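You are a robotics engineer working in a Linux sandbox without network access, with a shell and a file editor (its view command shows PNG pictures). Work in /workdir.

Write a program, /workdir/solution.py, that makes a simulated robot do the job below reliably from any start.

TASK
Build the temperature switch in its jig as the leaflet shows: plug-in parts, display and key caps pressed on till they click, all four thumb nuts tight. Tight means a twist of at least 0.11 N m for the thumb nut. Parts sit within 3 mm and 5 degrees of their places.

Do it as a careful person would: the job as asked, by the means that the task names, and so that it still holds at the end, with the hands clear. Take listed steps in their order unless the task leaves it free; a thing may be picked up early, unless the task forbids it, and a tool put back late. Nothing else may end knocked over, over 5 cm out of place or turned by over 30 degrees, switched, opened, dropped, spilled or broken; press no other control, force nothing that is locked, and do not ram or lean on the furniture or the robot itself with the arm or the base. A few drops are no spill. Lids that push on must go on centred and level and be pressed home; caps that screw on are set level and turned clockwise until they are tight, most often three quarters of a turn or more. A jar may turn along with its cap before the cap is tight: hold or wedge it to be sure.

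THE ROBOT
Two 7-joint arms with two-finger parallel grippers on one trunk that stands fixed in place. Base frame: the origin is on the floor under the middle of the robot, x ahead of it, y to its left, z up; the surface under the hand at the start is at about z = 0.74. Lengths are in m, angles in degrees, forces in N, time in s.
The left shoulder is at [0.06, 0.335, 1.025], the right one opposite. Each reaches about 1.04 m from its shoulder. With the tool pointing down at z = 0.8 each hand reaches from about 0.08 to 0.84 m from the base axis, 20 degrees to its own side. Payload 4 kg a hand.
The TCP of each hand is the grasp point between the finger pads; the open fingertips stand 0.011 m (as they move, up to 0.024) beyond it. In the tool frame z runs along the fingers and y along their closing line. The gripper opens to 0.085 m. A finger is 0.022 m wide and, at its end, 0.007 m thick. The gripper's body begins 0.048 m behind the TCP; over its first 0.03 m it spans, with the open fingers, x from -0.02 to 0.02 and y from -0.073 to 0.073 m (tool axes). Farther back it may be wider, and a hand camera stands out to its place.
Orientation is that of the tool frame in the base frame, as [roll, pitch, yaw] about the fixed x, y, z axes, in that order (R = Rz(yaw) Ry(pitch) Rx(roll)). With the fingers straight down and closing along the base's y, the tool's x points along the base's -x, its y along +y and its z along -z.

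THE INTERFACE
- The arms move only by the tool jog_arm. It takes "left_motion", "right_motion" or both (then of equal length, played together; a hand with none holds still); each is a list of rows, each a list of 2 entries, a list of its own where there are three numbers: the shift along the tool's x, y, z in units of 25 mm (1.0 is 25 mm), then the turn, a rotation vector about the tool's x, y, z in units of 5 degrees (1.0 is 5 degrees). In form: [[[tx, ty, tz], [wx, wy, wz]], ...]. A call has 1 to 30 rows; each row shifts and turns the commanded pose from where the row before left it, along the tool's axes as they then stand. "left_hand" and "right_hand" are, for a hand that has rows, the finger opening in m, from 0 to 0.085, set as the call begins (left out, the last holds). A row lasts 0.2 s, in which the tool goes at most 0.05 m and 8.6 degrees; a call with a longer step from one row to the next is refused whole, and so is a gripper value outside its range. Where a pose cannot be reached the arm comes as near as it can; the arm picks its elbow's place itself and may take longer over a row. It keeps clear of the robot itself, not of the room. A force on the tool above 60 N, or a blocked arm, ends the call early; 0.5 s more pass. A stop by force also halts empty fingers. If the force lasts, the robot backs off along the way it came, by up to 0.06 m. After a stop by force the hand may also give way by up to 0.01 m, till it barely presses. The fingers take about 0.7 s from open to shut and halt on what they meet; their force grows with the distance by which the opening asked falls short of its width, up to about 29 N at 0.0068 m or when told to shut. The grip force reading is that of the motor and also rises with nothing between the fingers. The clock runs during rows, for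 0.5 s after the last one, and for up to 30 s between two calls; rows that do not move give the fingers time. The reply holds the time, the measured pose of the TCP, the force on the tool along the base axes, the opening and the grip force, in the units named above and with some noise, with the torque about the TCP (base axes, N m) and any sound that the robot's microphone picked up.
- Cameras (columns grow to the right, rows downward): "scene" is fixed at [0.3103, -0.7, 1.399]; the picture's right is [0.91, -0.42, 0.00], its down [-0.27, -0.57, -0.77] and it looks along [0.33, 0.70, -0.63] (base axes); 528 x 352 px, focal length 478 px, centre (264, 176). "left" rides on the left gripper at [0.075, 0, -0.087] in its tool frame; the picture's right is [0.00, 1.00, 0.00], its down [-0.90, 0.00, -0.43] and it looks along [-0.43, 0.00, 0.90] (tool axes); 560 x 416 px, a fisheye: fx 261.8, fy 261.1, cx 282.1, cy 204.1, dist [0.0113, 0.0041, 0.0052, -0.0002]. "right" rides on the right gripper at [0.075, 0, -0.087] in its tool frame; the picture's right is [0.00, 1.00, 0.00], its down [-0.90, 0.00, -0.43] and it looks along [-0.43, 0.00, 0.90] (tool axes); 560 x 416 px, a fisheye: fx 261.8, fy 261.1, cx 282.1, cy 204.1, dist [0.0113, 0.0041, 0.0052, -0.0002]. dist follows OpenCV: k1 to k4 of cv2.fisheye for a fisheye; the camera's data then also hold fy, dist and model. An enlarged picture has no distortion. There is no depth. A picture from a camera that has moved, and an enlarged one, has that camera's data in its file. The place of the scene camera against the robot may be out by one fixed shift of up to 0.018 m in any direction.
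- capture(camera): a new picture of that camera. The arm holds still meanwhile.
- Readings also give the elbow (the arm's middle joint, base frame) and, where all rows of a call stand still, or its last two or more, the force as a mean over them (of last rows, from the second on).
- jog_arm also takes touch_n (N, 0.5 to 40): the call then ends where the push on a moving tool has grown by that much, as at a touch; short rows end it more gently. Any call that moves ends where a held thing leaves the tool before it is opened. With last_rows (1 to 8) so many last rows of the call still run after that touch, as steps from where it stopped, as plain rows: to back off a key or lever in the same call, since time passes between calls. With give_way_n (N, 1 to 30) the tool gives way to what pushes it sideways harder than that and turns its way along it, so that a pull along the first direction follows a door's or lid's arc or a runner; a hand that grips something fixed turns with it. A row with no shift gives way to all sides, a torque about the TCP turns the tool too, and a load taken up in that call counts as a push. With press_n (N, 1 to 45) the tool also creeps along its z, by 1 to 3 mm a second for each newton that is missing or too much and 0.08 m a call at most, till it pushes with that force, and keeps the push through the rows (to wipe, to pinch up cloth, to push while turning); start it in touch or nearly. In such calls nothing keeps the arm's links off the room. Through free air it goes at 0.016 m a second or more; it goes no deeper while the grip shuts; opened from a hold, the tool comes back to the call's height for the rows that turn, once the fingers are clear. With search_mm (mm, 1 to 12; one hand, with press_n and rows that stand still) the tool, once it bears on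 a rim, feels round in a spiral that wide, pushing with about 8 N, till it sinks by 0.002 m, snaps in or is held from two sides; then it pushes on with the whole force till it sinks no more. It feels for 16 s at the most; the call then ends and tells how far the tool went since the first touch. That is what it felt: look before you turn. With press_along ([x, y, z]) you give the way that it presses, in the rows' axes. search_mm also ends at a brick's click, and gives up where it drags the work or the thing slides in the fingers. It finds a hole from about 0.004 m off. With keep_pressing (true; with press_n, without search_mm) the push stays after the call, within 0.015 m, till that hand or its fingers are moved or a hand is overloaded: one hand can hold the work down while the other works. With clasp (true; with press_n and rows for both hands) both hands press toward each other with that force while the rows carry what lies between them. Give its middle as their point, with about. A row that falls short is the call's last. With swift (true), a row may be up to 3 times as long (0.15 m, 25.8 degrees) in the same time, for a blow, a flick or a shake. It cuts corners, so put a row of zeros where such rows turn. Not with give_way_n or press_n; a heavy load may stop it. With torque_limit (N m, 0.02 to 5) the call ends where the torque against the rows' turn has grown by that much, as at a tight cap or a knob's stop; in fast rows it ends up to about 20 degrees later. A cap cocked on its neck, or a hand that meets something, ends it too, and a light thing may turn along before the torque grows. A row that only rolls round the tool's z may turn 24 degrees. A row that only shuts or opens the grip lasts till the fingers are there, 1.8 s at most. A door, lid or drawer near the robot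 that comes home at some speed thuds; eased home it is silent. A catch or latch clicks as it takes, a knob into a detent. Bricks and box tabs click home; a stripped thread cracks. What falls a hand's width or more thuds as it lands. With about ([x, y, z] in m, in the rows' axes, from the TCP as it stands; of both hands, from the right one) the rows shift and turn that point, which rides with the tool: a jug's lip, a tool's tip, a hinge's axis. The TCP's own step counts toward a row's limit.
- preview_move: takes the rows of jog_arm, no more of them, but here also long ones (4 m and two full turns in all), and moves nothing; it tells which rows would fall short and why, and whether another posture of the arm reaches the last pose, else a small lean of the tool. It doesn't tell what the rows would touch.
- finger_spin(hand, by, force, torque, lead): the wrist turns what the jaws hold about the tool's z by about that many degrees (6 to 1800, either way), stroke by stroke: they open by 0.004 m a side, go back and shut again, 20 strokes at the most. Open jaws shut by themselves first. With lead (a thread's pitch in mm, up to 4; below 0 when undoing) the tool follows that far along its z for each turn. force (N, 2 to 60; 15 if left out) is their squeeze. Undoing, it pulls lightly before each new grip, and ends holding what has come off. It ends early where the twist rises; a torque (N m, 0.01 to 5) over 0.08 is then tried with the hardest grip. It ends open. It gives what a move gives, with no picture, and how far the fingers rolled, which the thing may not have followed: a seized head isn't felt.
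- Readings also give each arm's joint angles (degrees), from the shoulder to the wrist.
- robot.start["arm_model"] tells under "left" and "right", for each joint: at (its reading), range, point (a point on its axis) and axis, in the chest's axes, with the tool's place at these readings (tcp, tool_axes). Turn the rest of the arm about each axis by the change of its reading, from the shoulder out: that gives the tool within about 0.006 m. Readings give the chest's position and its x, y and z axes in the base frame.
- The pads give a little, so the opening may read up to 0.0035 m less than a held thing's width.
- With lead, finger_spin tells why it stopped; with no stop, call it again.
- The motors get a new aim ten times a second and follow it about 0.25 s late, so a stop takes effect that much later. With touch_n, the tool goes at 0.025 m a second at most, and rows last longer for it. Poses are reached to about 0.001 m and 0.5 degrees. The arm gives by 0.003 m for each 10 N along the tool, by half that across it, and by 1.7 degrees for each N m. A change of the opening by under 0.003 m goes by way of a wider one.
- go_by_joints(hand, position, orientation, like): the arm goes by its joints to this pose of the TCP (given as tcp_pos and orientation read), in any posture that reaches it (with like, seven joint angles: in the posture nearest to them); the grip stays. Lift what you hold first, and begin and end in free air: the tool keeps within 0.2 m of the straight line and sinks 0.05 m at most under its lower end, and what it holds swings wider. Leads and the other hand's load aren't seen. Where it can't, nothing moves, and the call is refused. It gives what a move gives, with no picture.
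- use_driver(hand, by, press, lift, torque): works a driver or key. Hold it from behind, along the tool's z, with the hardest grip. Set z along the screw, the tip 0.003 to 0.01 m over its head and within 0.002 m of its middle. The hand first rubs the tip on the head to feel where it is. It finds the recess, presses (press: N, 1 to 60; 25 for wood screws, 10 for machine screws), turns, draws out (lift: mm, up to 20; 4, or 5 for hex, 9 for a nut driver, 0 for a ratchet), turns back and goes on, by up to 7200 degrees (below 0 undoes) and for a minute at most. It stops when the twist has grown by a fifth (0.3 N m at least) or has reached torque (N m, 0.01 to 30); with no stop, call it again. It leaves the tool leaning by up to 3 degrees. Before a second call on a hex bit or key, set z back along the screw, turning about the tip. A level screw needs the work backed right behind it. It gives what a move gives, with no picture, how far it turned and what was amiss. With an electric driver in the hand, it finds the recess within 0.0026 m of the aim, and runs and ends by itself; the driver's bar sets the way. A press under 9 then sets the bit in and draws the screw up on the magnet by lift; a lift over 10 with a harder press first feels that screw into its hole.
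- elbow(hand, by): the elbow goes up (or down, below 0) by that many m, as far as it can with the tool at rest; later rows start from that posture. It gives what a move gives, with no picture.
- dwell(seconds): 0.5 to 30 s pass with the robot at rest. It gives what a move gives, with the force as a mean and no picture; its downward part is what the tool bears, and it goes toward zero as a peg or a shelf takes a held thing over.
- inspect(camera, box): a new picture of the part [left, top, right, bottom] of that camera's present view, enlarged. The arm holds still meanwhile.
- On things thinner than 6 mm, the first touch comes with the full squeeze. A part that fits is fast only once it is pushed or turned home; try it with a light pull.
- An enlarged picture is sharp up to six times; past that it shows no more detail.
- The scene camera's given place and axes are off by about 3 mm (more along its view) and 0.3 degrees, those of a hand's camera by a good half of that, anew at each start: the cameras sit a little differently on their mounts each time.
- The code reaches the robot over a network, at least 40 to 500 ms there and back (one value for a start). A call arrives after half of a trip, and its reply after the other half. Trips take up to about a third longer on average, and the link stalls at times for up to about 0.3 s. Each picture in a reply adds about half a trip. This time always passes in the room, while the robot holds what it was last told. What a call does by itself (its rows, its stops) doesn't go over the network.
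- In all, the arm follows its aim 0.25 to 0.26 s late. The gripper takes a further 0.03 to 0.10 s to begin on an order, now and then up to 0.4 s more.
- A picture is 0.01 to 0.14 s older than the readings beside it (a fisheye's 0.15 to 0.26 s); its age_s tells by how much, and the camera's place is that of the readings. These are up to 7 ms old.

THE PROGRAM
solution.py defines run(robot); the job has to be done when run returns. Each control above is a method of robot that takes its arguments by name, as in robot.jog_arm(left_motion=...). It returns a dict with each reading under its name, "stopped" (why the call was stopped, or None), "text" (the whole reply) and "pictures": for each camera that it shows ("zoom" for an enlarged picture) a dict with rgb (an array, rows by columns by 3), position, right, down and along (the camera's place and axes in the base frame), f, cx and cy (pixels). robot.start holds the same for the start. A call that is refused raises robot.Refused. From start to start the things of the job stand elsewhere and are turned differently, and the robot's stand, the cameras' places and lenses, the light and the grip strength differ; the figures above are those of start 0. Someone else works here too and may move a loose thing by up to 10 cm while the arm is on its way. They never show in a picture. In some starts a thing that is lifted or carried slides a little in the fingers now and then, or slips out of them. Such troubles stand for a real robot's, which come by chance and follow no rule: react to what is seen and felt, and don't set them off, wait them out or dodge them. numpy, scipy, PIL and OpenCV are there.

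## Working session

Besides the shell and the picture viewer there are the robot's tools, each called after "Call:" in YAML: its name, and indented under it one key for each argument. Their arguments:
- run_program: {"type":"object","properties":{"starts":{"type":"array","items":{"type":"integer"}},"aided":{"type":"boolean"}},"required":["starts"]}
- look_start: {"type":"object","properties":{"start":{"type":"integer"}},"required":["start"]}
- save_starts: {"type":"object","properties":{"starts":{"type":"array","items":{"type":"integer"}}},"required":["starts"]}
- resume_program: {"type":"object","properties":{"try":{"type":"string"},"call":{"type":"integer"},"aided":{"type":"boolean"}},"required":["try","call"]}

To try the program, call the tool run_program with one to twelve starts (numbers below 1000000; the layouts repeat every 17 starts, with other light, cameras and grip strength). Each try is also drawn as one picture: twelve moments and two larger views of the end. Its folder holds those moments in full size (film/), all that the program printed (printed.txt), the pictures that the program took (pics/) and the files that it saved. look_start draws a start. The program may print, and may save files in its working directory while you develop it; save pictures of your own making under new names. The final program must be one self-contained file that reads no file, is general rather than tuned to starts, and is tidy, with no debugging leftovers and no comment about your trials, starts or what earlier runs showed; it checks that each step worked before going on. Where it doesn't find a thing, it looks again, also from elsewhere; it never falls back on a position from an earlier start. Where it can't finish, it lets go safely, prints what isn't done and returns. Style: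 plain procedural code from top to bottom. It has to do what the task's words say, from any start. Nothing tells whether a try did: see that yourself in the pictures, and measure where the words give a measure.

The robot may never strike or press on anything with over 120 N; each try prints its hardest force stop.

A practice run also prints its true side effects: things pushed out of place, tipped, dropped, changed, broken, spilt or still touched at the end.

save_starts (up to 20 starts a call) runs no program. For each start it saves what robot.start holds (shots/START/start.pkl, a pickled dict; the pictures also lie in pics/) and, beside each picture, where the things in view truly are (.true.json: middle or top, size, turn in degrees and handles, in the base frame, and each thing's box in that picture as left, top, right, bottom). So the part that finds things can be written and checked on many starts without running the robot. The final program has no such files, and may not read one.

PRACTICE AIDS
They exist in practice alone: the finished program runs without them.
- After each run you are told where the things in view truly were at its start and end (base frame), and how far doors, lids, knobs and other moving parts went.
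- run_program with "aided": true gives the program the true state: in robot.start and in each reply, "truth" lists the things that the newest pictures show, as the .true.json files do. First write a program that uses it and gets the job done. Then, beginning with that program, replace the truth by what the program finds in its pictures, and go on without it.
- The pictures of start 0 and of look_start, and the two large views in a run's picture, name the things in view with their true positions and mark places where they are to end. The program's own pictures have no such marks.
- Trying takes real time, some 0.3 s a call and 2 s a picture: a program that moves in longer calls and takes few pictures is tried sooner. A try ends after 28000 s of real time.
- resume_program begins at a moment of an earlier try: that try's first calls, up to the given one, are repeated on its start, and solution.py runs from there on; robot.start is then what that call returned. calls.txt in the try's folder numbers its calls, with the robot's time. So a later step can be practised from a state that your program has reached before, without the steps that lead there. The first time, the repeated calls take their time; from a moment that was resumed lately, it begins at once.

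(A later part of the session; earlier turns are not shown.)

```bash
cd /workdir; cat src/a_*.py src/b_*.py
```

```text
"""Builds the temperature switch in its jig, step by step as the leaflet shows.

Lengths are in mm and angles in degrees. Poses are 4 x 4 matrices in the base frame. A part's own frame has its origin
in the middle of its foot, X along the case to the right, Y to the back and Z up.
"""
from itertools import product
from types import SimpleNamespace

import cv2
import numpy as np
from scipy.optimize import least_squares
from scipy.spatial.transform import Rotation

SIDE = {'left': 1, 'right': -1}
X, Y, Z = np.eye(3)
DOWN = np.diag([-1., 1., -1., 1.])
STILL = [[0, 0, 0], [0, 0, 0]]
UPPER_ARM, FOREARM, WRIST_TO_TCP, LONGEST_REACH = 420.8, 314.4, 309.5, 727
PARKED, PARKED_JOINTS = np.array([430, 400, 1020]), [-20, 12, -12, 98, 2, 70, 98]
S = SimpleNamespace()


# ---------------------------------------------------------------- poses

def unit(v):
    return v / np.maximum(np.linalg.norm(v, axis=-1, keepdims=True), 1e-9)


def shift(*v):
    pose = np.eye(4)
    pose[:3, 3] = np.hstack(v)
    return pose


def turn(rotation_vector):
    pose = np.eye(4)
    pose[:3, :3] = cv2.Rodrigues(np.radians(np.asarray(rotation_vector, float)))[0]
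    return pose


def inverse(pose):
    return np.linalg.inv(pose)


def carry(pose, points):
    return np.asarray(points, float) @ pose[:3, :3].T + pose[:3, 3]


def placed(position, pose):
    """The orientation of pose at another position."""
    return shift(position - pose[:3, 3]) @ pose


def rotation_of(pose):
    return np.degrees(Rotation.from_matrix(pose[:3, :3]).as_rotvec())


def angle_between(a, b):
    return np.degrees(np.arccos(np.clip(np.dot(unit(a), unit(b)), -1, 1)))


def tilt_of(pose):
    return angle_between(Z, pose[:3, 2])


def swing(a, b):
    """The shortest rotation vector that takes direction a to direction b."""
    return unit(np.cross(a, b)) * angle_between(a, b)


def pointing_down(position, yaw):
    return shift(position) @ turn(Z * yaw) @ DOWN


# ---------------------------------------------------------------- arms

def tool(hand):
    pose = shift(np.array(S.reply[hand + '_tcp_pos']) * 1000)
    pose[:3, :3] = Rotation.from_euler('xyz', S.reply[hand + '_orientation'], degrees=True).as_matrix()
    return pose


def opening(hand):
    return S.reply[hand + '_opening'] * 1000


def tip_length(width):
    """How far the fingertips stand beyond the TCP at this opening."""
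    return np.interp(width, [0, 24, 38, 51, 70, 85], [24.0, 23.9, 22.6, 20.6, 16.3, 11.0])


def shoulder(hand):
    return np.array([60, 335 * SIDE[hand], 1025.])


def posture(hand, poses, swivel=30):
    """Distance from shoulder to wrist, bend of the wrist and roll of the hand, for one pose or a stack of them."""
    arm = poses[..., :3, 3] - WRIST_TO_TCP * poses[..., :3, 2] - shoulder(hand)
    reach = np.linalg.norm(arm, axis=-1, keepdims=True)
    along = arm / reach
    across = unit(np.cross(Z, along))
    outward = np.cos(np.radians(swivel)) * np.cross(along, across) + np.sin(np.radians(swivel)) * SIDE[hand] * across
    part = np.minimum((reach ** 2 + UPPER_ARM ** 2 - FOREARM ** 2) / (2 * reach), UPPER_ARM)
    forearm = unit(arm - part * along - np.sqrt(UPPER_ARM ** 2 - part ** 2) * outward)
    x, y, z = np.einsum('...ij,...i->j...', poses[..., :3, :3], forearm)
    return reach[..., 0], np.degrees(np.arccos(z)), -np.degrees(np.arctan2(SIDE[hand] * y, x))


def reachable(hand, poses):
    """Whether the arm gets there clear of its joint limits, the trunk and the other hand, wherever it puts its elbow."""
    x, y, _ = np.moveaxis(poses[..., :3, 3] - WRIST_TO_TCP * poses[..., :3, 2], -1, 0)
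    good = (x > 290) & (SIDE[hand] * y > -260) & (np.hypot(x - PARKED[0], SIDE[hand] * y + PARKED[1]) > 230)
    for swivel in (10, 60):
        reach, bend, roll = posture(hand, poses, swivel)
        good = good & (reach < LONGEST_REACH) & (reach > 420) & (bend > 22) & (bend < 110) & (abs(roll) < 158)
    return good


def lean_and_yaw(pose):
    lean = swing(-Z, pose[:3, 2])
    upright = turn(-lean) @ pose
    return lean, np.degrees(np.arctan2(-upright[1, 0], -upright[0, 0]))


def rows_between(hand, start, goal, step):
    """Rows of jog_arm along a straight line, easing in and out; the hand rolls the way round that its last joint allows."""
    (lean, yaw), (goal_lean, goal_yaw) = lean_and_yaw(start), lean_and_yaw(goal)
    way, roll = goal[:3, 3] - start[:3, 3], (goal_yaw - yaw + 180) % 360 - 180
    if abs(roll) > 25:
        by_joint = SIDE[hand] * (posture(hand, start)[2] - posture(hand, goal)[2])
        roll += 360 * round((by_joint - roll) / 360)
    size = max(np.linalg.norm(way) / step, (abs(roll) + np.linalg.norm(goal_lean - lean)) / 8.3)
    if size < 1e-4:
        return []
    count = int(size) + 3 if size > 0.1 else 1
    pace = np.minimum(np.minimum(np.arange(count) + 1, count - np.arange(count)), 3)
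    rows, last = [], start
    for t in np.cumsum(pace) / pace.sum():
        pose = shift(start[:3, 3] + way * t) @ turn(lean + (goal_lean - lean) * t) @ turn(Z * (yaw + roll * t)) @ DOWN
        change, last = inverse(last) @ pose, pose
        rows.append([(change[:3, 3] / 25).tolist(), (rotation_of(change) / 5).tolist()])
    return rows


def jog(hand, rows, width=None, **options):
    """Plays the rows and tells whether they ran to their end."""
    if width is not None:
        options[hand + '_hand'] = float(np.clip(width, 0, 85)) / 1000
    for first in range(0, len(rows), 30):
        S.reply = S.robot.jog_arm(**{hand + '_motion': rows[first:first + 30]}, **options)
        S.clicked |= any(sound in str(S.reply.get('heard')) for sound in ('snap', 'click'))
        if S.reply['stopped']:
            break
    if S.reply['stopped'] or 'press_n' in options:
        S.aim[hand] = tool(hand)
    return not S.reply['stopped']


def move(hand, *goals, step=45, rest=1, width=None, **options):
    """Goes through the poses in straight lines and tells whether the last one was reached."""
    rows, last = [], S.aim[hand]
    for goal in goals:
        rows, last = rows + rows_between(hand, last, goal, step), goal
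    if not jog(hand, rows + [STILL] * rest, width, **options):
        return False
    error = inverse(last) @ tool(hand)
    arrived = np.linalg.norm(error[:3, 3]) < 6 and np.linalg.norm(rotation_of(error)) < 3
    S.aim[hand] = last @ shift(0.3 * error[:3, 3]) @ turn(0.3 * rotation_of(error)) if arrived else tool(hand)
    return arrived


def settle(hand, goal, within):
    """Corrects what the joints' friction leaves: a sideways error, or too deep a reach."""
    for _ in range(6):
        error = (inverse(goal) @ tool(hand))[:3, 3]
        if np.linalg.norm(error[:2]) < within and error[2] < 0.9 or not move(hand, goal @ shift(-0.3 * error), rest=2, touch_n=4):
            return


def above(pose, hang=25):
    """Backed off steeply till a load that hangs that far under the TCP clears the studs."""
    aside = -pose[:2, 2] / max(-pose[2, 2], 2 * np.linalg.norm(pose[:2, 2]))
    return shift(np.array([*aside, 1]) * max(0, S.mat + 66 + hang - pose[2, 3])) @ pose


def hang_of(pose):
    if S.held is None:
        return 25
    return max(25, pose[2, 3] - carry(pose @ S.held.pose, corners_of(S.held.part))[:, 2].min())


def drawn_in(hand, pose):
    """Drawn toward the robot till it is within reach and the hand can turn there, clear of leaflet and bins."""
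    for _ in range(40):
        if posture(hand, pose)[0] < LONGEST_REACH and (map_at(S.wall_distance, pose[:3, 3]) > 85 or pose[2, 3] > S.mat + 200):
            break
        pose = shift(5 * unit(np.array([500, 100 * SIDE[hand]]) - pose[:2, 3]), 0) @ pose
    return pose


def park(hand):
    """Takes the hand out of the way and leaves the arm in a posture from which it reaches its side of the table."""
    start = above(S.aim[hand])
    high = placed(np.maximum(drawn_in(hand, start)[:3, 3], [0, -1000, S.mat + 170]), start)
    rest = pointing_down(PARKED * [1, SIDE[hand], 1], 90 * SIDE[hand])
    arrived = move(hand, start, high, rest) or S.reply['stopped'] and move(hand, above(S.aim[hand]), high, rest)
    if arrived and abs(np.subtract(S.reply[hand + '_joint angles'], PARKED_JOINTS)).max() < 60:
        return
    try:
        S.reply = S.robot.go_by_joints(hand=hand, position=(rest[:3, 3] / 1000).tolist(), like=PARKED_JOINTS,
                                       orientation=Rotation.from_matrix(rest[:3, :3]).as_euler('xyz', degrees=True).tolist())
    except S.robot.Refused:
        print('The', hand, 'arm cannot get out of the way.')
    S.aim[hand] = tool(hand)


def travel(hand, goal, rest=1, width=None):
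    """Up, across and gently down to the goal. An arm that falls short tries once more from its resting posture."""
    for again in (False, True):
        if again:
            park(hand)
        start, end = above(S.aim[hand], max(hang_of(S.aim[hand]), hang_of(goal))), above(goal, hang_of(goal))
        low = end[2, 3] > goal[2, 3]
        arrived = move(hand, start, drawn_in(hand, start), drawn_in(hand, end), end, rest=1 if low else rest, width=width)
        arrived = arrived and (not low or move(hand, goal, step=10, rest=rest, touch_n=5))
        if arrived or S.reply['stopped']:
            break
    return arrived


def take_turn(hand):
    """Only one hand at a time is over the table."""
    if S.working not in (hand, None):
        park(S.working)
    S.working = hand


# ---------------------------------------------------------------- shapes of the parts
# An edge sample is a row: point, direction, the normals of the two faces that meet there, radius of the rounding, length.

SQUARE = ((-1, -1), (1, -1), (1, 1), (-1, 1))


def line(start, end, normal_a=Z, normal_b=Z, radius=0.0):
    start, end = np.array(start, float), np.array(end, float)
    length = np.linalg.norm(end - start)
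    count = int(np.clip(length / 1.2, 2, 14))
    return [[*(start + (end - start) * (i + 0.5) / count), *unit(end - start), *normal_a, *normal_b, radius, length / count]
            for i in range(count)]


def ring(x, y, z, diameter, normal=Z, rounding=None):
    """A printed circle or a hole; with a rounding, the rim of a cylinder."""
    count = int(np.clip(diameter * 2.6, 8, 28))
    inset = rounding or 0
    spokes = [np.array([np.cos(a), np.sin(a), 0]) for a in np.arange(count) * 2 * np.pi / count]
    return [[*([x, y, z] + spoke * (diameter / 2 - inset) - normal * inset), *np.cross(Z, spoke), *normal,
             *(spoke if rounding else normal), inset, np.pi * diameter / count] for spoke in spokes]


def polygon(corners, normal=Z):
    return [row for a, b in zip(corners, corners[1:] + corners[:1]) for row in line(a, b, normal, normal)]


def rectangle(x, y, z, length, width, normal=Z):
    return polygon([(x + i * length / 2, y + j * width / 2, z) for i, j in SQUARE], normal)


def shaft(x, y, low, high, diameter):
    """The two sides of a cylinder, wherever it is seen from."""
    return line((x, y, low), (x, y, high), 0 * Z, 0 * Z, diameter / 2) + line((x, y, high), (x, y, low), 0 * Z, 0 * Z, diameter / 2)


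def block(size, rounding=0.5):
    half, rows = np.array(size) / 2 - rounding, []
    for (along, a, b), i, j in product(((X, Y, Z), (Y, Z, X), (Z, X, Y)), (1, -1), (1, -1)):
        middle = Z * size[2] / 2 + (i * a + j * b) * half
        rows += line(middle - along * half, middle + along * half, i * a, j * b, rounding)
    return rows


def cylinder(size, rounding=0.5):
    return shaft(0, 0, rounding, size[2] - rounding, size[0]) + ring(0, 0, size[2], size[0], Z, rounding) + ring(0, 0, 0, size[0], -Z, rounding)


def model(colour, area, size, shape, marks=(), rounding=0.5, **traits):
    """area: of its patch of colour from above. tips: height of the fingertips over its foot when it is fitted.
    spots: points and their colours. either_way: may be fitted turned end for end. reversible: also upside down.
    raised: heights over the ground at which to look for its foot. lettering: pale strokes on its top.
    socket: width and height of the sockets by which a board can be gripped, and places for that along X."""
    usual = dict(colour=colour, area=area, size=np.array(size, float), round=shape is cylinder, large=size[0] > 100,
                 edges=np.array((shape(size, rounding) if shape else []) + list(marks)),
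                 spots=[(np.array(size) * (0.25 * i, 0.25 * j, 0.6), colour) for i, j in SQUARE],
                 either_way=shape is cylinder, reversible=False, raised=(0,), lettering=[], socket=None)
    return SimpleNamespace(**{**usual, **traits})


def corners_of(part):
    return np.array(list(product((-0.5, 0.5), (-0.5, 0.5), (0, 1)))) * part.size


def middle_of(part, pose):
    return carry(pose, Z * part.size[2] / 2)


def extent(part, direction):
    if part.round:
        return part.size[0] * np.hypot(*direction[:2]) + part.size[2] * abs(direction[2])
    return abs(direction) @ part.size


def at_each(places, make):
    return [row for x, y in places for row in make(x, y)]


STUDS = [(52, 20.5), (-52, -20.5), (-52, 20.5), (52, -20.5)]
STUD_TOP = 46.15
KEYS = {'green': (34, -11.5), 'yellow': (34, 11.5), 'blue': (-34, -11.5), 'red': (-34, 11.5)}
BOARD = ([row for row in block((115.8, 50.85, 1.6), 0) if row[2] > 1.5] + rectangle(0, 0, 0, 115.8, 50.85, -Z)
         + at_each(STUDS, lambda x, y: ring(x, y, 1.6, 5.25) + ring(x, y, 0, 5.25, -Z)))

MODELS = {
    'jig': model('dark', 7500, (144.7, 79.8, STUD_TOP), None,
                 rectangle(0, 0, -1.6, 144.7, 79.8) + polygon([(-8.7, -13.85, 0.4), (0, -24.6, 0.4), (8.7, -13.85, 0.4)])
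                 + at_each(STUDS, lambda x, y: shaft(x, y, 8, 44, 4) + ring(x, y, STUD_TOP, 1.9)),
                 spots=[((0, -18, 0), 'white'), ((0, 18, 0), 'dark'), ((0, 35, -2), 'wood')], raised=(3, 6, 9)),
    'studs': model(None, 0, (108, 45, STUD_TOP), None, at_each(STUDS, lambda x, y: shaft(x, y, 32, 44, 4) + ring(x, y, STUD_TOP, 1.9))),
    'power board': model('green', 6300, (115.8, 50.85, 1.6), None,
                         BOARD + rectangle(-35, 0, 6.55, 20.35, 23.85) + rectangle(-11, 0, 6.55, 10.45, 23.85)
                         + ring(11, 0, 6.55, 17.35) + rectangle(35, 0, 6.55, 16.9, 24.85),
                         spots=[((30 * i, 19 * j, 1.6), 'green') for i, j in SQUARE],
                         tips=-2.5, raised=(0, 9, 12), socket=(23.85, 6.55, (-11, -20, -28, 28))),
    'display board': model('red', 6300, (115.8, 50.85, 1.6), None,
                           BOARD + rectangle(0, 0, 5.8, 48.65, 28.7)
                           + at_each(KEYS.values(), lambda x, y: rectangle(x, y, 4.9, 10.95, 10.95)),
                           spots=[((x + 3.8 * i, y + 3.8 * j, 4.9), colour) for colour, (x, y) in KEYS.items() for i, j in SQUARE],
                           tips=-2.5, raised=(0, 9, 12), socket=(28.7, 5.8, (0, -8, 8, -16, 16))),
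    'cover': model('dark', 10500, (124, 59, 41.05), block,
                   rectangle(0, 0, 41.1, 51.4, 31.5) + at_each(STUDS, lambda x, y: ring(x, y, 41.05, 4.75))
                   + at_each(KEYS.values(), lambda x, y: ring(x, y, 41.1, 17.8) + ring(x, y, 41.1, 14.1)),
                   spots=[((x + 5.65 * i, y + 5.65 * j, 41), colour) for colour, (x, y) in KEYS.items() for i, j in SQUARE],
                   tips=24),
    'connector': model('green', 390, (11.8, 20, 15.9), block,
                       ring(0, 5, 16.05, 3.6) + ring(0, -5, 16.05, 3.6)
                       + at_each(SQUARE, lambda x, y: polygon([(6 * x, 5 * y + 1.8 * i, 9.65 + 2 * j) for i, j in SQUARE], x * X)),
                       0.7, tips=7, either_way=True),
    'buzzer': model('dark', 190, (11.9, 11.9, 15), cylinder, ring(0, 0, 15, 2.5), 0.75, tips=7),
    'fuse': model('orange', 160, (5.7, 19, 18), block, rectangle(0, 6, 18, 1.45, 2.85) + rectangle(0, -6, 18, 1.45, 2.85),
                  1, tips=7.5, either_way=True),
    'relay': model('blue', 400, (15.3, 18.9, 16.7), block, (), 0.9, tips=7,
                   lettering=[[(-4.7, 1), (-3.7, 1.6), (-3.7, -1.4)], [(-4.7, -1.45), (0, -1.45)],
                              [(-1.8, 1), (-1, 1.6), (-0.1, 1), (-1.8, -1.2)], [(2.4, 1.6), (3.7, -1.5), (5, 1.6)]]),
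    'pillar': model('white', 90, (10, 10, 22), cylinder, ring(0, 0, 22, 4.6) + ring(0, 0, 0, 4.6, -Z), 0.05,
                    spots=[((0, 0, 11), 'pale')], tips=12, reversible=True),
    'display': model('blue', 800, (44, 24, 11.55), block, rectangle(0, 0, 11.55, 39.05, 19), 0.4, tips=5.7, either_way=True),
    'nut': model('yellow', 205, (15, 15, 11), None,
                 shaft(0, 0, 3, 11, 14.65) + ring(0, 0, 11, 14.65, Z, 0.05) + ring(0, 0, 3, 14.65, -Z, 0.05) + ring(0, 0, 11, 4.25)
                 + ring(0, 0, 0, 9.6, -Z) + ring(0, 0, 0, 4.25, -Z), tips=6, round=True, either_way=True),
    **{colour + ' cap': model(colour, 145, (10.8, 10.8, 11.85), None,
                              shaft(0, 0, 0, 11.2, 10.8) + ring(0, 0, 11.85, 10.8, Z, 0.7) + ring(0, 0, 0, 10.8, -Z, 0.05) + ring(0, 0, 0, 4, -Z),
                              tips=4, round=True, either_way=True) for colour in KEYS},
}


def seat(name, host, x, y, z, entry, closing=0, rests=0):
    """A part's place on its host. entry: how far over that place it first meets the host. closing: turn of the grip.
    rests: how far over that place it comes to rest before it is screwed down."""
    return SimpleNamespace(name=name, host=host, offset=shift(x, y, z) @ turn(Z * closing), entry=entry, rests=rests, clicks='board' in host)


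LEAFLET = [
    seat('power board', 'studs', 0, 0, 5, STUD_TOP - 5),
    *[seat(name, 'power board', x, 0, 1.6, 5.1) for name, x in (('connector', 35), ('buzzer', 11), ('fuse', -11), ('relay', -35))],
    *[seat('pillar', 'studs', x, y, 6.6, STUD_TOP - 6.6, 45 * np.sign(x * y)) for x, y in STUDS],
    seat('display board', 'studs', 0, 0, 28.6, STUD_TOP - 28.6),
    *[seat(colour + ' cap', 'display board', x, y, 5.4, 4, 60 * np.sign(x * y)) for colour, (x, y) in KEYS.items()],
    seat('display', 'display board', 0, 0, 1.6, 4.2),
    seat('cover', 'studs', 0, 0, 0, STUD_TOP),
    *[seat('nut', 'cover', x, y, 41, STUD_TOP - 41, 45 * np.sign(x * y), 4) for x, y in STUDS],
]
```

```bash
cd /workdir; cat src/f_*.py
```

```text
# ---------------------------------------------------------------- choosing grasps

FINGER_SECTIONS = ((0, 7, 11), (4, 7, 11), (6.5, 14, 8), (11, 7, 11), (14, 14, 8), (20, 7, 11), (26, 14, 11), (38, 14, 14),
                   (46, 30, 20), (56, 33, 20))


def hand_points(width):
    """Points on the fingers, the gripper's body, the wrist and the camera, in the tool frame."""
    points = []
    for depth, thick, half in FINGER_SECTIONS:
        points += [(x, side * (width / 2 + y), tip_length(width) - depth)
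                   for x, y, side in product(np.linspace(-half, half, 8), (0, thick / 2, thick), (1, -1))]
    points += [(45 * np.cos(a), 50 * np.sin(a), z) for a, z in product(np.arange(20) * np.pi / 10, range(-80, -320, -20))]
    points += product((50, 75, 102), range(-22, 23, 11), (-68, -85, -105, -125))
    points += product((-45, -62), range(-26, 27, 13), (-75, -90, -105, -125))
    points += product((-20, 0, 20), range(-60, 61, 15), (-48, -62))
    return np.array(points)


def obstacle_maps(in_detail=False):
    """Heights that the hand must stay over, and wider ones that it should. Unless in detail, the assembly is one block."""
    heights = obstacle_heights()
    if not in_detail:
        heights = painted(heights, carry(S.jig, corners_of(MODELS['cover'])), S.jig[2, 3] + STUD_TOP)
    return heights + 0.5, cv2.dilate(heights, disc(3)), np.maximum(cv2.dilate(heights, disc(8)), (S.wall_distance < 15) * (S.mat + 130))


def crowding(poses, width, maps):
    points = np.einsum('nij,pj->npi', poses[:, :3, :3], hand_points(width)) + poses[:, None, :3, 3]
    return sum(weight * np.clip(map_at(heights, points) - points[..., 2], 0, 1).sum(1) for weight, heights in zip((12, 0.4, 0.06), maps))


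def strain(hand, poses, hang=35):
    """How near the arm comes to its limits at these poses and over them."""
    high = np.array([above(pose, hang) for pose in poses])
    reach, _, roll = posture(hand, high)
    return (1e3 * ~(reachable(hand, poses) & reachable(hand, high))
            + np.maximum(0, reach - 695) / 6 + abs(roll) / 100 + np.maximum(0, abs(roll) - 120) / 8)


def upright_grips(part):
    """The poses in the tool frame that a part may have when it is fitted, each with the width gripped."""
    grips = [(x, part.size[1], part.tips) for x in ((0, -14, 14, -28, 28) if part.large else (0,))]
    if part.socket:
        grips += [(x, part.socket[0], part.size[2] + 0.5) for x in part.socket[2]]
    return [(DOWN @ turn(Z * spin) @ shift(-x, 0, -tips - tip_length(width)), width) for x, width, tips in grips for spin in (0, 180)]


def fitting_strain(hand, part, place):
    """The strain of fitting the part at its place, for each of its upright grips."""
    return np.array([strain(hand, (place @ inverse(held))[None], held[2, 3] - 3)[0] for held, _ in upright_grips(part)])


def direct_grasps(part, pose, place, maps):
    """Grasps square to the part from which the same hand can fit it. A board that lies flat is taken by its socket."""
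    if tilt_of(pose) > (60 if part.large else 3):
        return []
    spun = [pose @ turn(Z * spin) for spin in (range(0, 360, 15) if part.round else (0, 180) if part.either_way else (0,))]
    at_place, grasps = {hand: fitting_strain(hand, part, place) for hand in SIDE}, []
    for k, (held, width) in enumerate(upright_grips(part)):
        poses = np.array(spun) @ inverse(held)
        crowded = crowding(poses, width + 8, maps) + 8 * (width != part.size[1]) + abs(held[0, 3])
        for hand in SIDE:
            costs = crowded + strain(hand, poses, held[2, 3] - 3) + at_place[hand][k] + 3 * (hand != S.working)
            grasps += [SimpleNamespace(cost=cost, hand=hand, pose=option, reach=held, held=held, width=width, gap=width + 8, rest=None)
                       for cost, option in zip(costs, spun)]
    return grasps


def grip_frames(part, pose):
    """Frames in the part with Y along a line that the fingers can close on and Z as nearly up as its faces allow."""
    up, axes = pose[2, :3], [*np.eye(3), *-np.eye(3)]
    if part.round and abs(up[2]) < 0.7:
        closings, ups = [unit(np.cross(up, Z)) * sign for sign in (1, -1)], [unit(up * [1, 1, 0])]
    else:
        closings = [turn(Z * spin)[:3, 1] for spin in range(0, 360, 15)] if part.round else axes
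        ups = [axis for axis in axes if axis @ up >= (0.45 if part.large else abs(up).max())]
    frames = []
    for up, closing in product(ups, closings):
        if abs(closing @ up) < 0.1 and extent(part, closing) < 70:
            frames.append(np.eye(4))
            frames[-1][:3, :3] = np.column_stack([np.cross(closing, up), closing, up])
    return frames


def ways_to_rest(part, pose, frame):
    """Orientations in which a part gripped in this frame can be let go, each with a cost for how far from upright it ends.
    A part that is tipped over far enough falls the rest of the way. A large one is tipped about its length,
    but a board that lies on its face goes end over end."""
    if part.socket and frame[2, 2] < -0.9:
        return [(turn(Y * tip_over) @ inverse(frame), 40 - abs(tip_over) / 4) for tip_over in (105, -105, 120, -120)]
    axis, across, angles = (X, 1, (50, 60, 75)) if part.large else (Y, 0, (70, 80, 90))
    topples = np.degrees(np.arctan2(extent(part, frame[:3, 2]), extent(part, frame[:3, across])))
    rests = []
    for tip_over in (0,) if tilt_of(pose) < 35 + 10 * (not part.large) else (0, *angles, *np.negative(angles)):
        short = (90 - abs(tip_over)) % 90
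        upright = (turn(axis * 90 * np.sign(tip_over)) @ inverse(frame))[2, 2]
        if short < 0.62 * topples:
            rests.append((turn(axis * tip_over) @ inverse(frame), 150 * (1 - (abs(upright) if part.reversible else upright)) + 12 * short / topples))
    return rests


def fetching_grasps(part, pose, maps):
    """Leaning grasps that bring a part nearer, stand it up or take it out of a tight spot, to be set down again.
    A tall part may be met askew, since the fingers square it as they shut."""
    options, middle, frames = [], Z * part.size[2] / 2, grip_frames(part, pose)
    pace = 3 if len(frames) > 4 or part.large else 1.5
    for frame in frames:
        length, width, height = (extent(part, axis) for axis in frame[:3, :3].T)
        width = max(width, part.socket[1] if part.socket else 0)
        along, up = np.arange(0.5 - length / 2, length / 2), np.arange(0.5 - height / 2, height / 2)
        contact = np.array(list(product(along, [0], up))) if not part.round else carry(inverse(frame), np.outer(
            np.arange(0.5, part.size[2]), Z) - middle)
        in_base = pose @ shift(middle) @ frame
        floor = in_base[2, 3] - extent(part, pose[2, :3]) / 2
        rests, profile = ways_to_rest(part, pose, frame), hand_points(width)
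        ups = np.array([rest[2, :3] for rest, _ in rests])
        feet = np.array([extent(part, up) / 2 for up in ups])
        rolls = (0, -8, 8, -14, 14, -20, 20, -25, 25) if height > 30 else (0,)
        pitches = (0, -8, 8, -16, 16) + (() if height > 30 else (-24, 24, -32, 32, -40, 40, -45, 45, -50, 50))
        asides = range(-32, 33, 16) if part.socket else (0,) if part.large else np.arange(-12, 12.1, pace)
        for pitch, roll, aside in product(pitches, rolls, asides):
            gap = min(85, width + 9 + 0.6 * abs(roll))
            tips, squared = (turn(Y * pitch) @ turn(X * angle) @ DOWN @ shift(X * aside) for angle in (roll, 0))
            corners = np.array([(11 * i, (gap / 2 + 7) * j, 0) for i, j in SQUARE])
            spare = carry(in_base @ tips, corners)[:, 2].min() - (floor + 1.3 if height > 3 else floor - 3.5)
            deepest = min(spare / -(in_base @ tips)[2, 2], 7, 20.5 - height / 2)
            for depth in deepest - np.arange(0, 11 - 2 * pace, pace):
                on_pad = carry(inverse(tips @ shift(Z * depth)), contact)
                hold = np.sum((abs(on_pad[:, 0]) < 10.5) & (on_pad[:, 2] < -0.3)) ** (1 if part.round else 0.5)
                if hold < 2.5:
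                    continue
                reaching, gripping = (frame @ grip @ shift(Z * (depth - tip_length(width))) for grip in (tips, squared))
                drops = np.maximum(0, 1 - (carry(gripping, profile) @ ups.T).min(0) - feet)
                for (rest, cost), drop in zip(rests, drops):
                    if drop < (14 if part.large else 5):
                        cost += 45 + 3 * max(0, 7 - hold) + 0.6 * max(0, 13 - hold) + 2.5 * drop + abs(pitch) / 8 + abs(roll) / 3 + abs(aside) / 4
                        options.append(SimpleNamespace(cost=cost, pose=pose, reach=inverse(shift(middle) @ reaching),
                                                       held=inverse(shift(middle) @ gripping), width=width, gap=gap, rest=rest))
    grasps = []
    for gap, hand in product({option.gap for option in options}, SIDE):
        group = [option for option in options if option.gap == gap]
        poses = np.array([pose @ inverse(option.reach) for option in group])
        costs = np.array([option.cost for option in group]) + strain(hand, poses) + 3 * (hand != S.working)
        best = np.argsort(costs)[:2500]
        for k, cost in zip(best, costs[best] + crowding(poses[best], gap, maps)):
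            grasps.append(SimpleNamespace(**{**vars(group[k]), 'hand': hand, 'cost': cost}))
    return grasps


def choose_grasp(part, pose, place, failed):
    """The best grasp that is unlike those that have failed, or None."""
    forget(part, pose)
    maps = obstacle_maps(on_jig(middle_of(part, pose), 30 if part.large else 5))
    remember(part, pose)
    grasps = direct_grasps(part, pose, place, maps)
    if failed or min([grasp.cost for grasp in grasps], default=1e3) > 45:
        grasps += fetching_grasps(part, pose, maps)
    for grasp in grasps:
        goal = grasp.pose @ inverse(grasp.reach)
        grasp.cost += 60 * sum(abs(goal - other)[:3, :3].max() < 0.2 and abs(goal - other).max() < 6 for other in failed)
    return min([grasp for grasp in grasps if grasp.cost < 1e3], key=lambda grasp: grasp.cost, default=None)


def choose_spot(hand, rest, place):
    """A free spot and a turn at which to set the held part down so that it can be fitted from there."""
    part, maps = S.held.part, obstacle_maps()
    ground = ground_heights()
    flat = (cv2.dilate(maps[0], disc(2)) < ground + 1) & (cv2.erode(ground, disc(2)) == ground) & (S.wall_distance > 40)
    room = cv2.distanceTransform(flat.astype(np.uint8), cv2.DIST_L2, 5)
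    spots = np.array(list(product(range(400, 760, 20), range(-340, 360, 20), [0])), float)
    spots[:, 2] = map_at(ground, spots)
    spots = spots[map_at(room, spots) > 20]
    lift = Z * extent(part, rest[2, :3]) / 2
    turned = [turn(Z * yaw) @ shift(lift) @ rest @ shift(-Z * part.size[2] / 2) for yaw in range(0, 360, 15)]
    poses = np.array([shift(spot) @ pose for spot in spots for pose in turned])
    grid = np.array(list(product(np.linspace(-0.5, 0.5, 7), (-0.5, 0, 0.5), (0.5,)))) * part.size
    free = map_at(room, np.einsum('nij,pj->npi', poses[:, :3, :3], grid) + poses[:, None, :3, 3]).min(1)
    costs = (np.maximum(0, 32 + part.large * lift[2] - free) + 1e3 * (free < 4) + 8 * (poses[:, 2, 3] < S.mat - 1 + turned[0][2, 3])
             + np.linalg.norm(poses[:, :2, 3] - place[:2, 3], axis=1) / 40)
    if not part.round and rest[2, 2] > 0.9:
        costs += 4 * (1 - poses[:, :3, 0] @ place[:3, 0])
    fitters = [other for other in SIDE if fitting_strain(other, part, place).min() < 1e3]
    costs += np.min([np.maximum(0, np.linalg.norm(poses[:, :3, 3] - shoulder(other), axis=1) - 700) + 3 * (other != hand)
                     for other in fitters or SIDE], axis=0)
    tools = poses @ inverse(S.held.pose)
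    costs += strain(hand, tools, max(35, hang_of(tools[0])))
    best = np.argsort(costs)[:1500]
    points = hand_points(S.held.width + 8)
    rise = max(0, 0.8 - (carry(tools[0], points)[:, 2].min() - spots[0, 2]))
    tools = shift(Z * rise) @ tools[best]
    crowded = sum(crowding(tools @ shift(-Z * back), S.held.width + 8, maps) for back in (0, 12, 24))
    return tools[np.argmin(costs[best] + crowded)], rise
```

```bash
cd /workdir; cat src/g_*.py
```

```text
# ---------------------------------------------------------------- handling the parts

NUT_TORQUE, NUT_PITCH = 0.15, 0.7


def back_off(hand, by=12):
    clear = S.aim[hand] @ shift(-Z * by)
    move(hand, clear, above(clear), step=20, rest=0)


def let_go(hand, by):
    jog(hand, [STILL] * 2, opening(hand) + by)
    part, S.held = S.held.part, None
    back_off(hand, 32 if part.large else 12)


def holding(hand):
    return S.held is not None and opening(hand) > S.held.width - 4


def pick_up(thing, grasp):
    """Checks from just over the part that it is still there, then grips it. Tells whether it is held."""
    part, hand = MODELS[thing.name], grasp.hand
    take_turn(hand)
    goal = grasp.pose @ inverse(grasp.reach)
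    standoff = shift(-Z * (24 if part.size[2] < 30 else 34))
    if not travel(hand, goal @ standoff, width=grasp.gap, rest=3):
        return False
    view = look(hand, middle_of(part, grasp.pose), part.size.max() / 2 + 12)
    pose = fit(part, thing.views + [view], grasp.pose, (1, 1, 0.3, 0, 0, 0 if part.round else 2), (0.8, 0.4, 0.3))
    if share_seen(part, [view], fit(part, [view], pose, (0.5, 0.5, 0.5, 0, 0, 0.5), (1.2, 0.8, 0.4))) < 0.4:
        return False
    goal = pose @ inverse(grasp.reach)
    move(hand, goal, step=5, touch_n=4)
    if (inverse(tool(hand)) @ goal)[2, 3] > (2.5 if grasp.rest is None else 4):
        return False
    settle(hand, goal, 0.9)
    middle = middle_of(part, inverse(tool(hand)) @ pose) * [1, 0, 1]
    jog(hand, [STILL] * 3, 0)
    if not -3.6 < opening(hand) - grasp.width < 1.5 + max(0, grasp.gap - grasp.width - 9):
        jog(hand, [STILL] * 2, max(grasp.gap, opening(hand) + 6))
        return False
    S.held = SimpleNamespace(part=part, pose=shift(middle - middle_of(part, grasp.held)) @ grasp.held, width=grasp.width)
    forget(part, pose)
    if part.socket and 3 < pose[2, 3] - S.mat < 15 and tilt_of(pose) < 2 and not on_jig(pose[:3, 3]):
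        S.left_behind.append(carry(pose, corners_of(part) * [1, 1, 0]))
    S.chart_is_new = False
    if part.large and on_jig(pose[:3, 3]):
        return move(hand, shift(Z * STUD_TOP) @ S.aim[hand], step=5, rest=0, touch_n=12) and holding(hand)
    return move(hand, shift(Z * 6) @ S.aim[hand], step=6, rest=0) and holding(hand)


def measure_in_hand(hand):
    """Updates the held part's pose in the hand from a picture. Tells whether it is seen well enough to be fitted.

    One picture tells little of a small part's depth, so one that has slid in the fingers has to be gripped anew."""
    part, now = S.held.part, tool(hand)
    pose = now @ S.held.pose
    views = [look(hand, middle_of(part, pose), part.size.max() / 2 + 14)]
    kept = fit(part, views, pose, (1, 0.2, 0.2, 1, 1, 0.5) if part.large else (1, 0.1, 0, 0, 0.3, 0), (1.5, 0.8, 0.4, 0.3))
    rolls = (0, -12, 12, -24, 24) if part.size[2] > 30 else (0,)
    guesses = [nudge(part, pose, np.array([0, 0, -sunk, roll, pitch, 0]))
               for sunk, roll, pitch in product(range(-6, 14), rolls, (0, -2, 2, -5, 5, -9, 9, -15, 15, -25, 25))]
    loose = (3, 2, 9, 20, 20, 2) if part.large else (0.3, 0.1, 9, 0, 5, 0)
    slid = max([fit(part, views, guess, loose) for _, guess in search(part, views, guesses, 3 if part.large else 0.5)[:6]],
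               key=lambda option: share_seen(part, views, option))
    before, after = (onto_level(views[0], carry(option, corners_of(part)), pose[2, 3]) for option in (pose, slid))
    has_slid = np.linalg.norm(after - before, axis=1).max() > 2 and share_seen(part, views, slid) > share_seen(part, views, kept) - 0.05
    found = slid if has_slid else kept
    if share_seen(part, views, found) < 0.4:
        return False
    S.held.pose = inverse(now) @ found
    return part.large or not has_slid


def set_down(hand, rest, place):
    """Sets the held part down on a free spot, resting as asked. Gives the place where it left the hand."""
    part = S.held.part
    if part.large and tilt_of(rest) < 1 and holding(hand) and travel(hand, drawn_in(hand, above(S.aim[hand], hang_of(S.aim[hand]))), rest=3):
        measure_in_hand(hand)
    if holding(hand):
        goal, rise = choose_spot(hand, rest, place)
        if travel(hand, shift(Z * 14) @ goal) and holding(hand):
            move(hand, shift(-Z * (0 if rise else 6)) @ goal, step=2, touch_n=2)
    pose = tool(hand) @ S.held.pose
    if holding(hand):
        remember(part, pose)
    let_go(hand, 8)
    return middle_of(part, pose)


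def slide_away(hand, point):
    """Draws a board that lies too near the assembly away from it, with the shut fingers on its top. Gives its new place."""
    way = 25 * S.jig[:3, :3] @ unit(carry(inverse(S.jig), point) * [0.3, 1, 0])
    feel_height(hand, point + 2 * Z)
    move(hand, shift(way) @ S.aim[hand], step=3, press_n=4)
    back_off(hand)
    return point + way


def insert(hand, step, place):
    """Lowers the held part into its place and presses it home. Tells whether it was heard or felt to go in."""
    part = S.held.part

    def height():
        return (tool(hand) @ S.held.pose)[2, 3] - place[2, 3]

    def goal(lift):
        return shift(Z * lift) @ place @ inverse(S.held.pose)

    def home():
        return S.clicked if step.clicks else holding(hand) and height() < step.rests + (0.2 if step.rests else 1)

    S.clicked = False
    if not travel(hand, goal(step.entry + 14), rest=3):
        return False
    for _ in range(3):
        if not holding(hand) or not measure_in_hand(hand):
            return False
        tips = carry(inverse(S.held.pose), [(x, 0, tip_length(S.held.width)) for x in (-11, 11)])
        if tips[:, 2].min() < part.tips - 1.4 or not reachable(hand, goal(step.entry)):
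            return False
        if move(hand, goal(step.entry + 2), step=4, rest=2, touch_n=4):
            settle(hand, goal(step.entry + 2), 0.3)
            move(hand, goal(-3), step=2 if step.entry < 10 else 3.5, touch_n=4)
        if holding(hand) and step.clicks and not home() and height() < step.entry - 2:
            jog(hand, [STILL] * 5, press_n=18)
        if holding(hand) and not home():
            searched = not jog(hand, [STILL] * 4, press_n=18 if step.clicks else 9, search_mm=3)
            if step.rests and searched and holding(hand) and 'held from two sides' in S.reply['stopped'] and height() < step.entry:
                return True
        if home() or not holding(hand):
            return home()
        move(hand, placed(tool(hand)[:3, 3] + Z * (step.entry + 14 - height()), goal(0)), step=5, rest=3)
    return False


def tighten(hand, place):
    """Spins the nut at this place down its stud, with the fingertips over the key caps. Tells whether the twist rose to a tight one."""
    nut, stops = MODELS['nut'], []
    around = place[:3, 3] + Z * (nut.tips + 0.8 + tip_length(nut.size[0]))
    at_nut = S.held is not None
    take_turn(hand)
    for _ in range(16):
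        if not at_nut and not travel(hand, pointing_down(around + Z * 10, 90 * SIDE[hand]), width=nut.size[0] + 8):
            break
        if S.held is None:
            goal = pointing_down(around, lean_and_yaw(tool(hand))[1])
            move(hand, goal, step=4, rest=2, touch_n=4)
            settle(hand, goal, 0.8)
        else:
            jog(hand, [STILL] * 3, press_n=4)
        S.reply = S.robot.finger_spin(hand=hand, by=360, force=20, torque=NUT_TORQUE, lead=NUT_PITCH)
        S.aim[hand], S.held, at_nut = tool(hand), None, not S.reply['stopped']
        stops += [] if at_nut else [S.reply['stopped']]
        if len(stops) > 2 or any('torque asked' in stop for stop in stops):
            break
    back_off(hand)
    return any('torque asked' in stop for stop in stops)


def place_of(step):
    return S.hosts[step.host] @ step.offset


def shifted(part, views, pose):
    """The pose of a part that stands within a millimetre or so of this one."""
    starts = [pose] + [pose @ shift(0.7 * i, 0.7 * j, 0) for i, j in SQUARE]
    fits = [fit(part, views, start, (0.7, 0.7, 0, 0, 0, 0 if part.round else 0.5), (1, 0.7, 0.4, 0.3)) for start in starts]
    return max(fits, key=lambda option: share_seen(part, views, option))


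def check_assembly(hand, step):
    """Measures the assembly anew, since the base and the boards have play. Tells whether the part is seen in its place."""
    part, views = MODELS[step.name], close_views(hand, S.jig[:3, 3] + 20 * Z, 80)
    S.hosts['studs'] = shifted(MODELS['studs'], views, S.jig)
    top = [other for other in LEAFLET[:len(S.built) + 1] if MODELS[other.name].large][-1]
    S.hosts[top.name] = shifted(MODELS[top.name], views, place_of(top))
    seen = share_seen(part, views, shifted(part, views, place_of(step))) > 0.45
    if not seen:
        closer = close_views(hand, middle_of(part, place_of(step)), part.size.max() / 2 + 15, OTHER_LOOKS)
        seen = max(share_seen(part, [view], shifted(part, [view], place_of(step))) for view in closer) > 0.45
    if seen:
        S.built.append((part, place_of(step)))
        S.assembly_views = views
    return seen


def lies_in_place(step, pose):
    error = inverse(place_of(step)) @ pose
    return np.linalg.norm(error[:2, 3]) < 2 and error[2, 3] < step.rests + 1.8 and tilt_of(error) < 6


def do_step(step):
    """Finds the part, brings it into reach and upright if need be, fits it and checks it. Tells whether it sits."""
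    part, hint, failed = MODELS[step.name], None, []
    S.clicked = False
    for _ in range(14):
        place = place_of(step)
        thing = find(step.name, place[:3, 3], hint)
        if thing is None:
            return False
        hint, hand = middle_of(part, thing.pose), S.working
        if not lies_in_place(step, thing.pose) or step.clicks and not S.clicked:
            grasp = choose_grasp(part, thing.pose, place, failed)
            beside_jig = part.socket and abs(thing.pose[2, 2]) > 0.9 and on_jig(hint, 45) and not on_jig(hint, -5)
            if beside_jig and (grasp is None or grasp.cost > 200):
                hint = slide_away(hand, hint)
                continue
            if grasp is None:
                return False
            hand = grasp.hand
            if not pick_up(thing, grasp):
                failed.append(grasp.pose @ inverse(grasp.reach))
                if S.held is None:
                    back_off(hand)
                else:
                    let_go(hand, 6)
                continue
            if grasp.rest is not None or not insert(hand, step, place):
                hint = set_down(hand, np.eye(4) if grasp.rest is None else grasp.rest, place)
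                continue
            hint = middle_of(part, place)
            if step.name != 'nut':
                let_go(hand, 5)
        if (step.name != 'nut' or tighten(hand, place)) and check_assembly(hand, step):
            return True
    return False


def start(robot):
    S.robot, S.reply, S.aim, S.working, S.held, S.clicked = robot, robot.start, {}, None, None, False
    S.aim = {hand: tool(hand) for hand in SIDE}
    S.camera_on_tool = {hand: inverse(tool(hand)) @ stated_camera(robot.start['pictures'][hand]) for hand in SIDE}
    S.mount, S.cast = {hand: np.eye(4) for hand in SIDE}, {hand: np.zeros(2) for hand in SIDE}
    S.mat, S.wall_distance = 740 + MAT_THICKNESS, np.full(MAP_SHAPE, 1e3, np.float32)
    S.jig, S.hosts, S.built, S.blobs, S.left_behind, S.assembly_views = None, {}, [], [], [], []
    for hand in SIDE:
        park(hand)


def build(to_do):
    """Strikes each step from the list as it is done. In the end each nut is tried again, as the others may have eased it."""
    while to_do and do_step(to_do[0]):
        to_do.pop(0)
    if not to_do:
        to_do += [step for step in LEAFLET if step.name == 'nut' and not tighten(S.working, place_of(step))]


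def run(robot):
    to_do = list(LEAFLET)
    start(robot)
    try:
        if set_up():
            build(to_do)
    except robot.Refused as refusal:
        print('A call was refused:', refusal)
    if S.held is not None:
        set_down(S.working, np.eye(4), S.jig)
    park(S.working)
    print('Not done: ' + ', '.join(step.name for step in to_do) if to_do else 'The temperature switch is built.')
```

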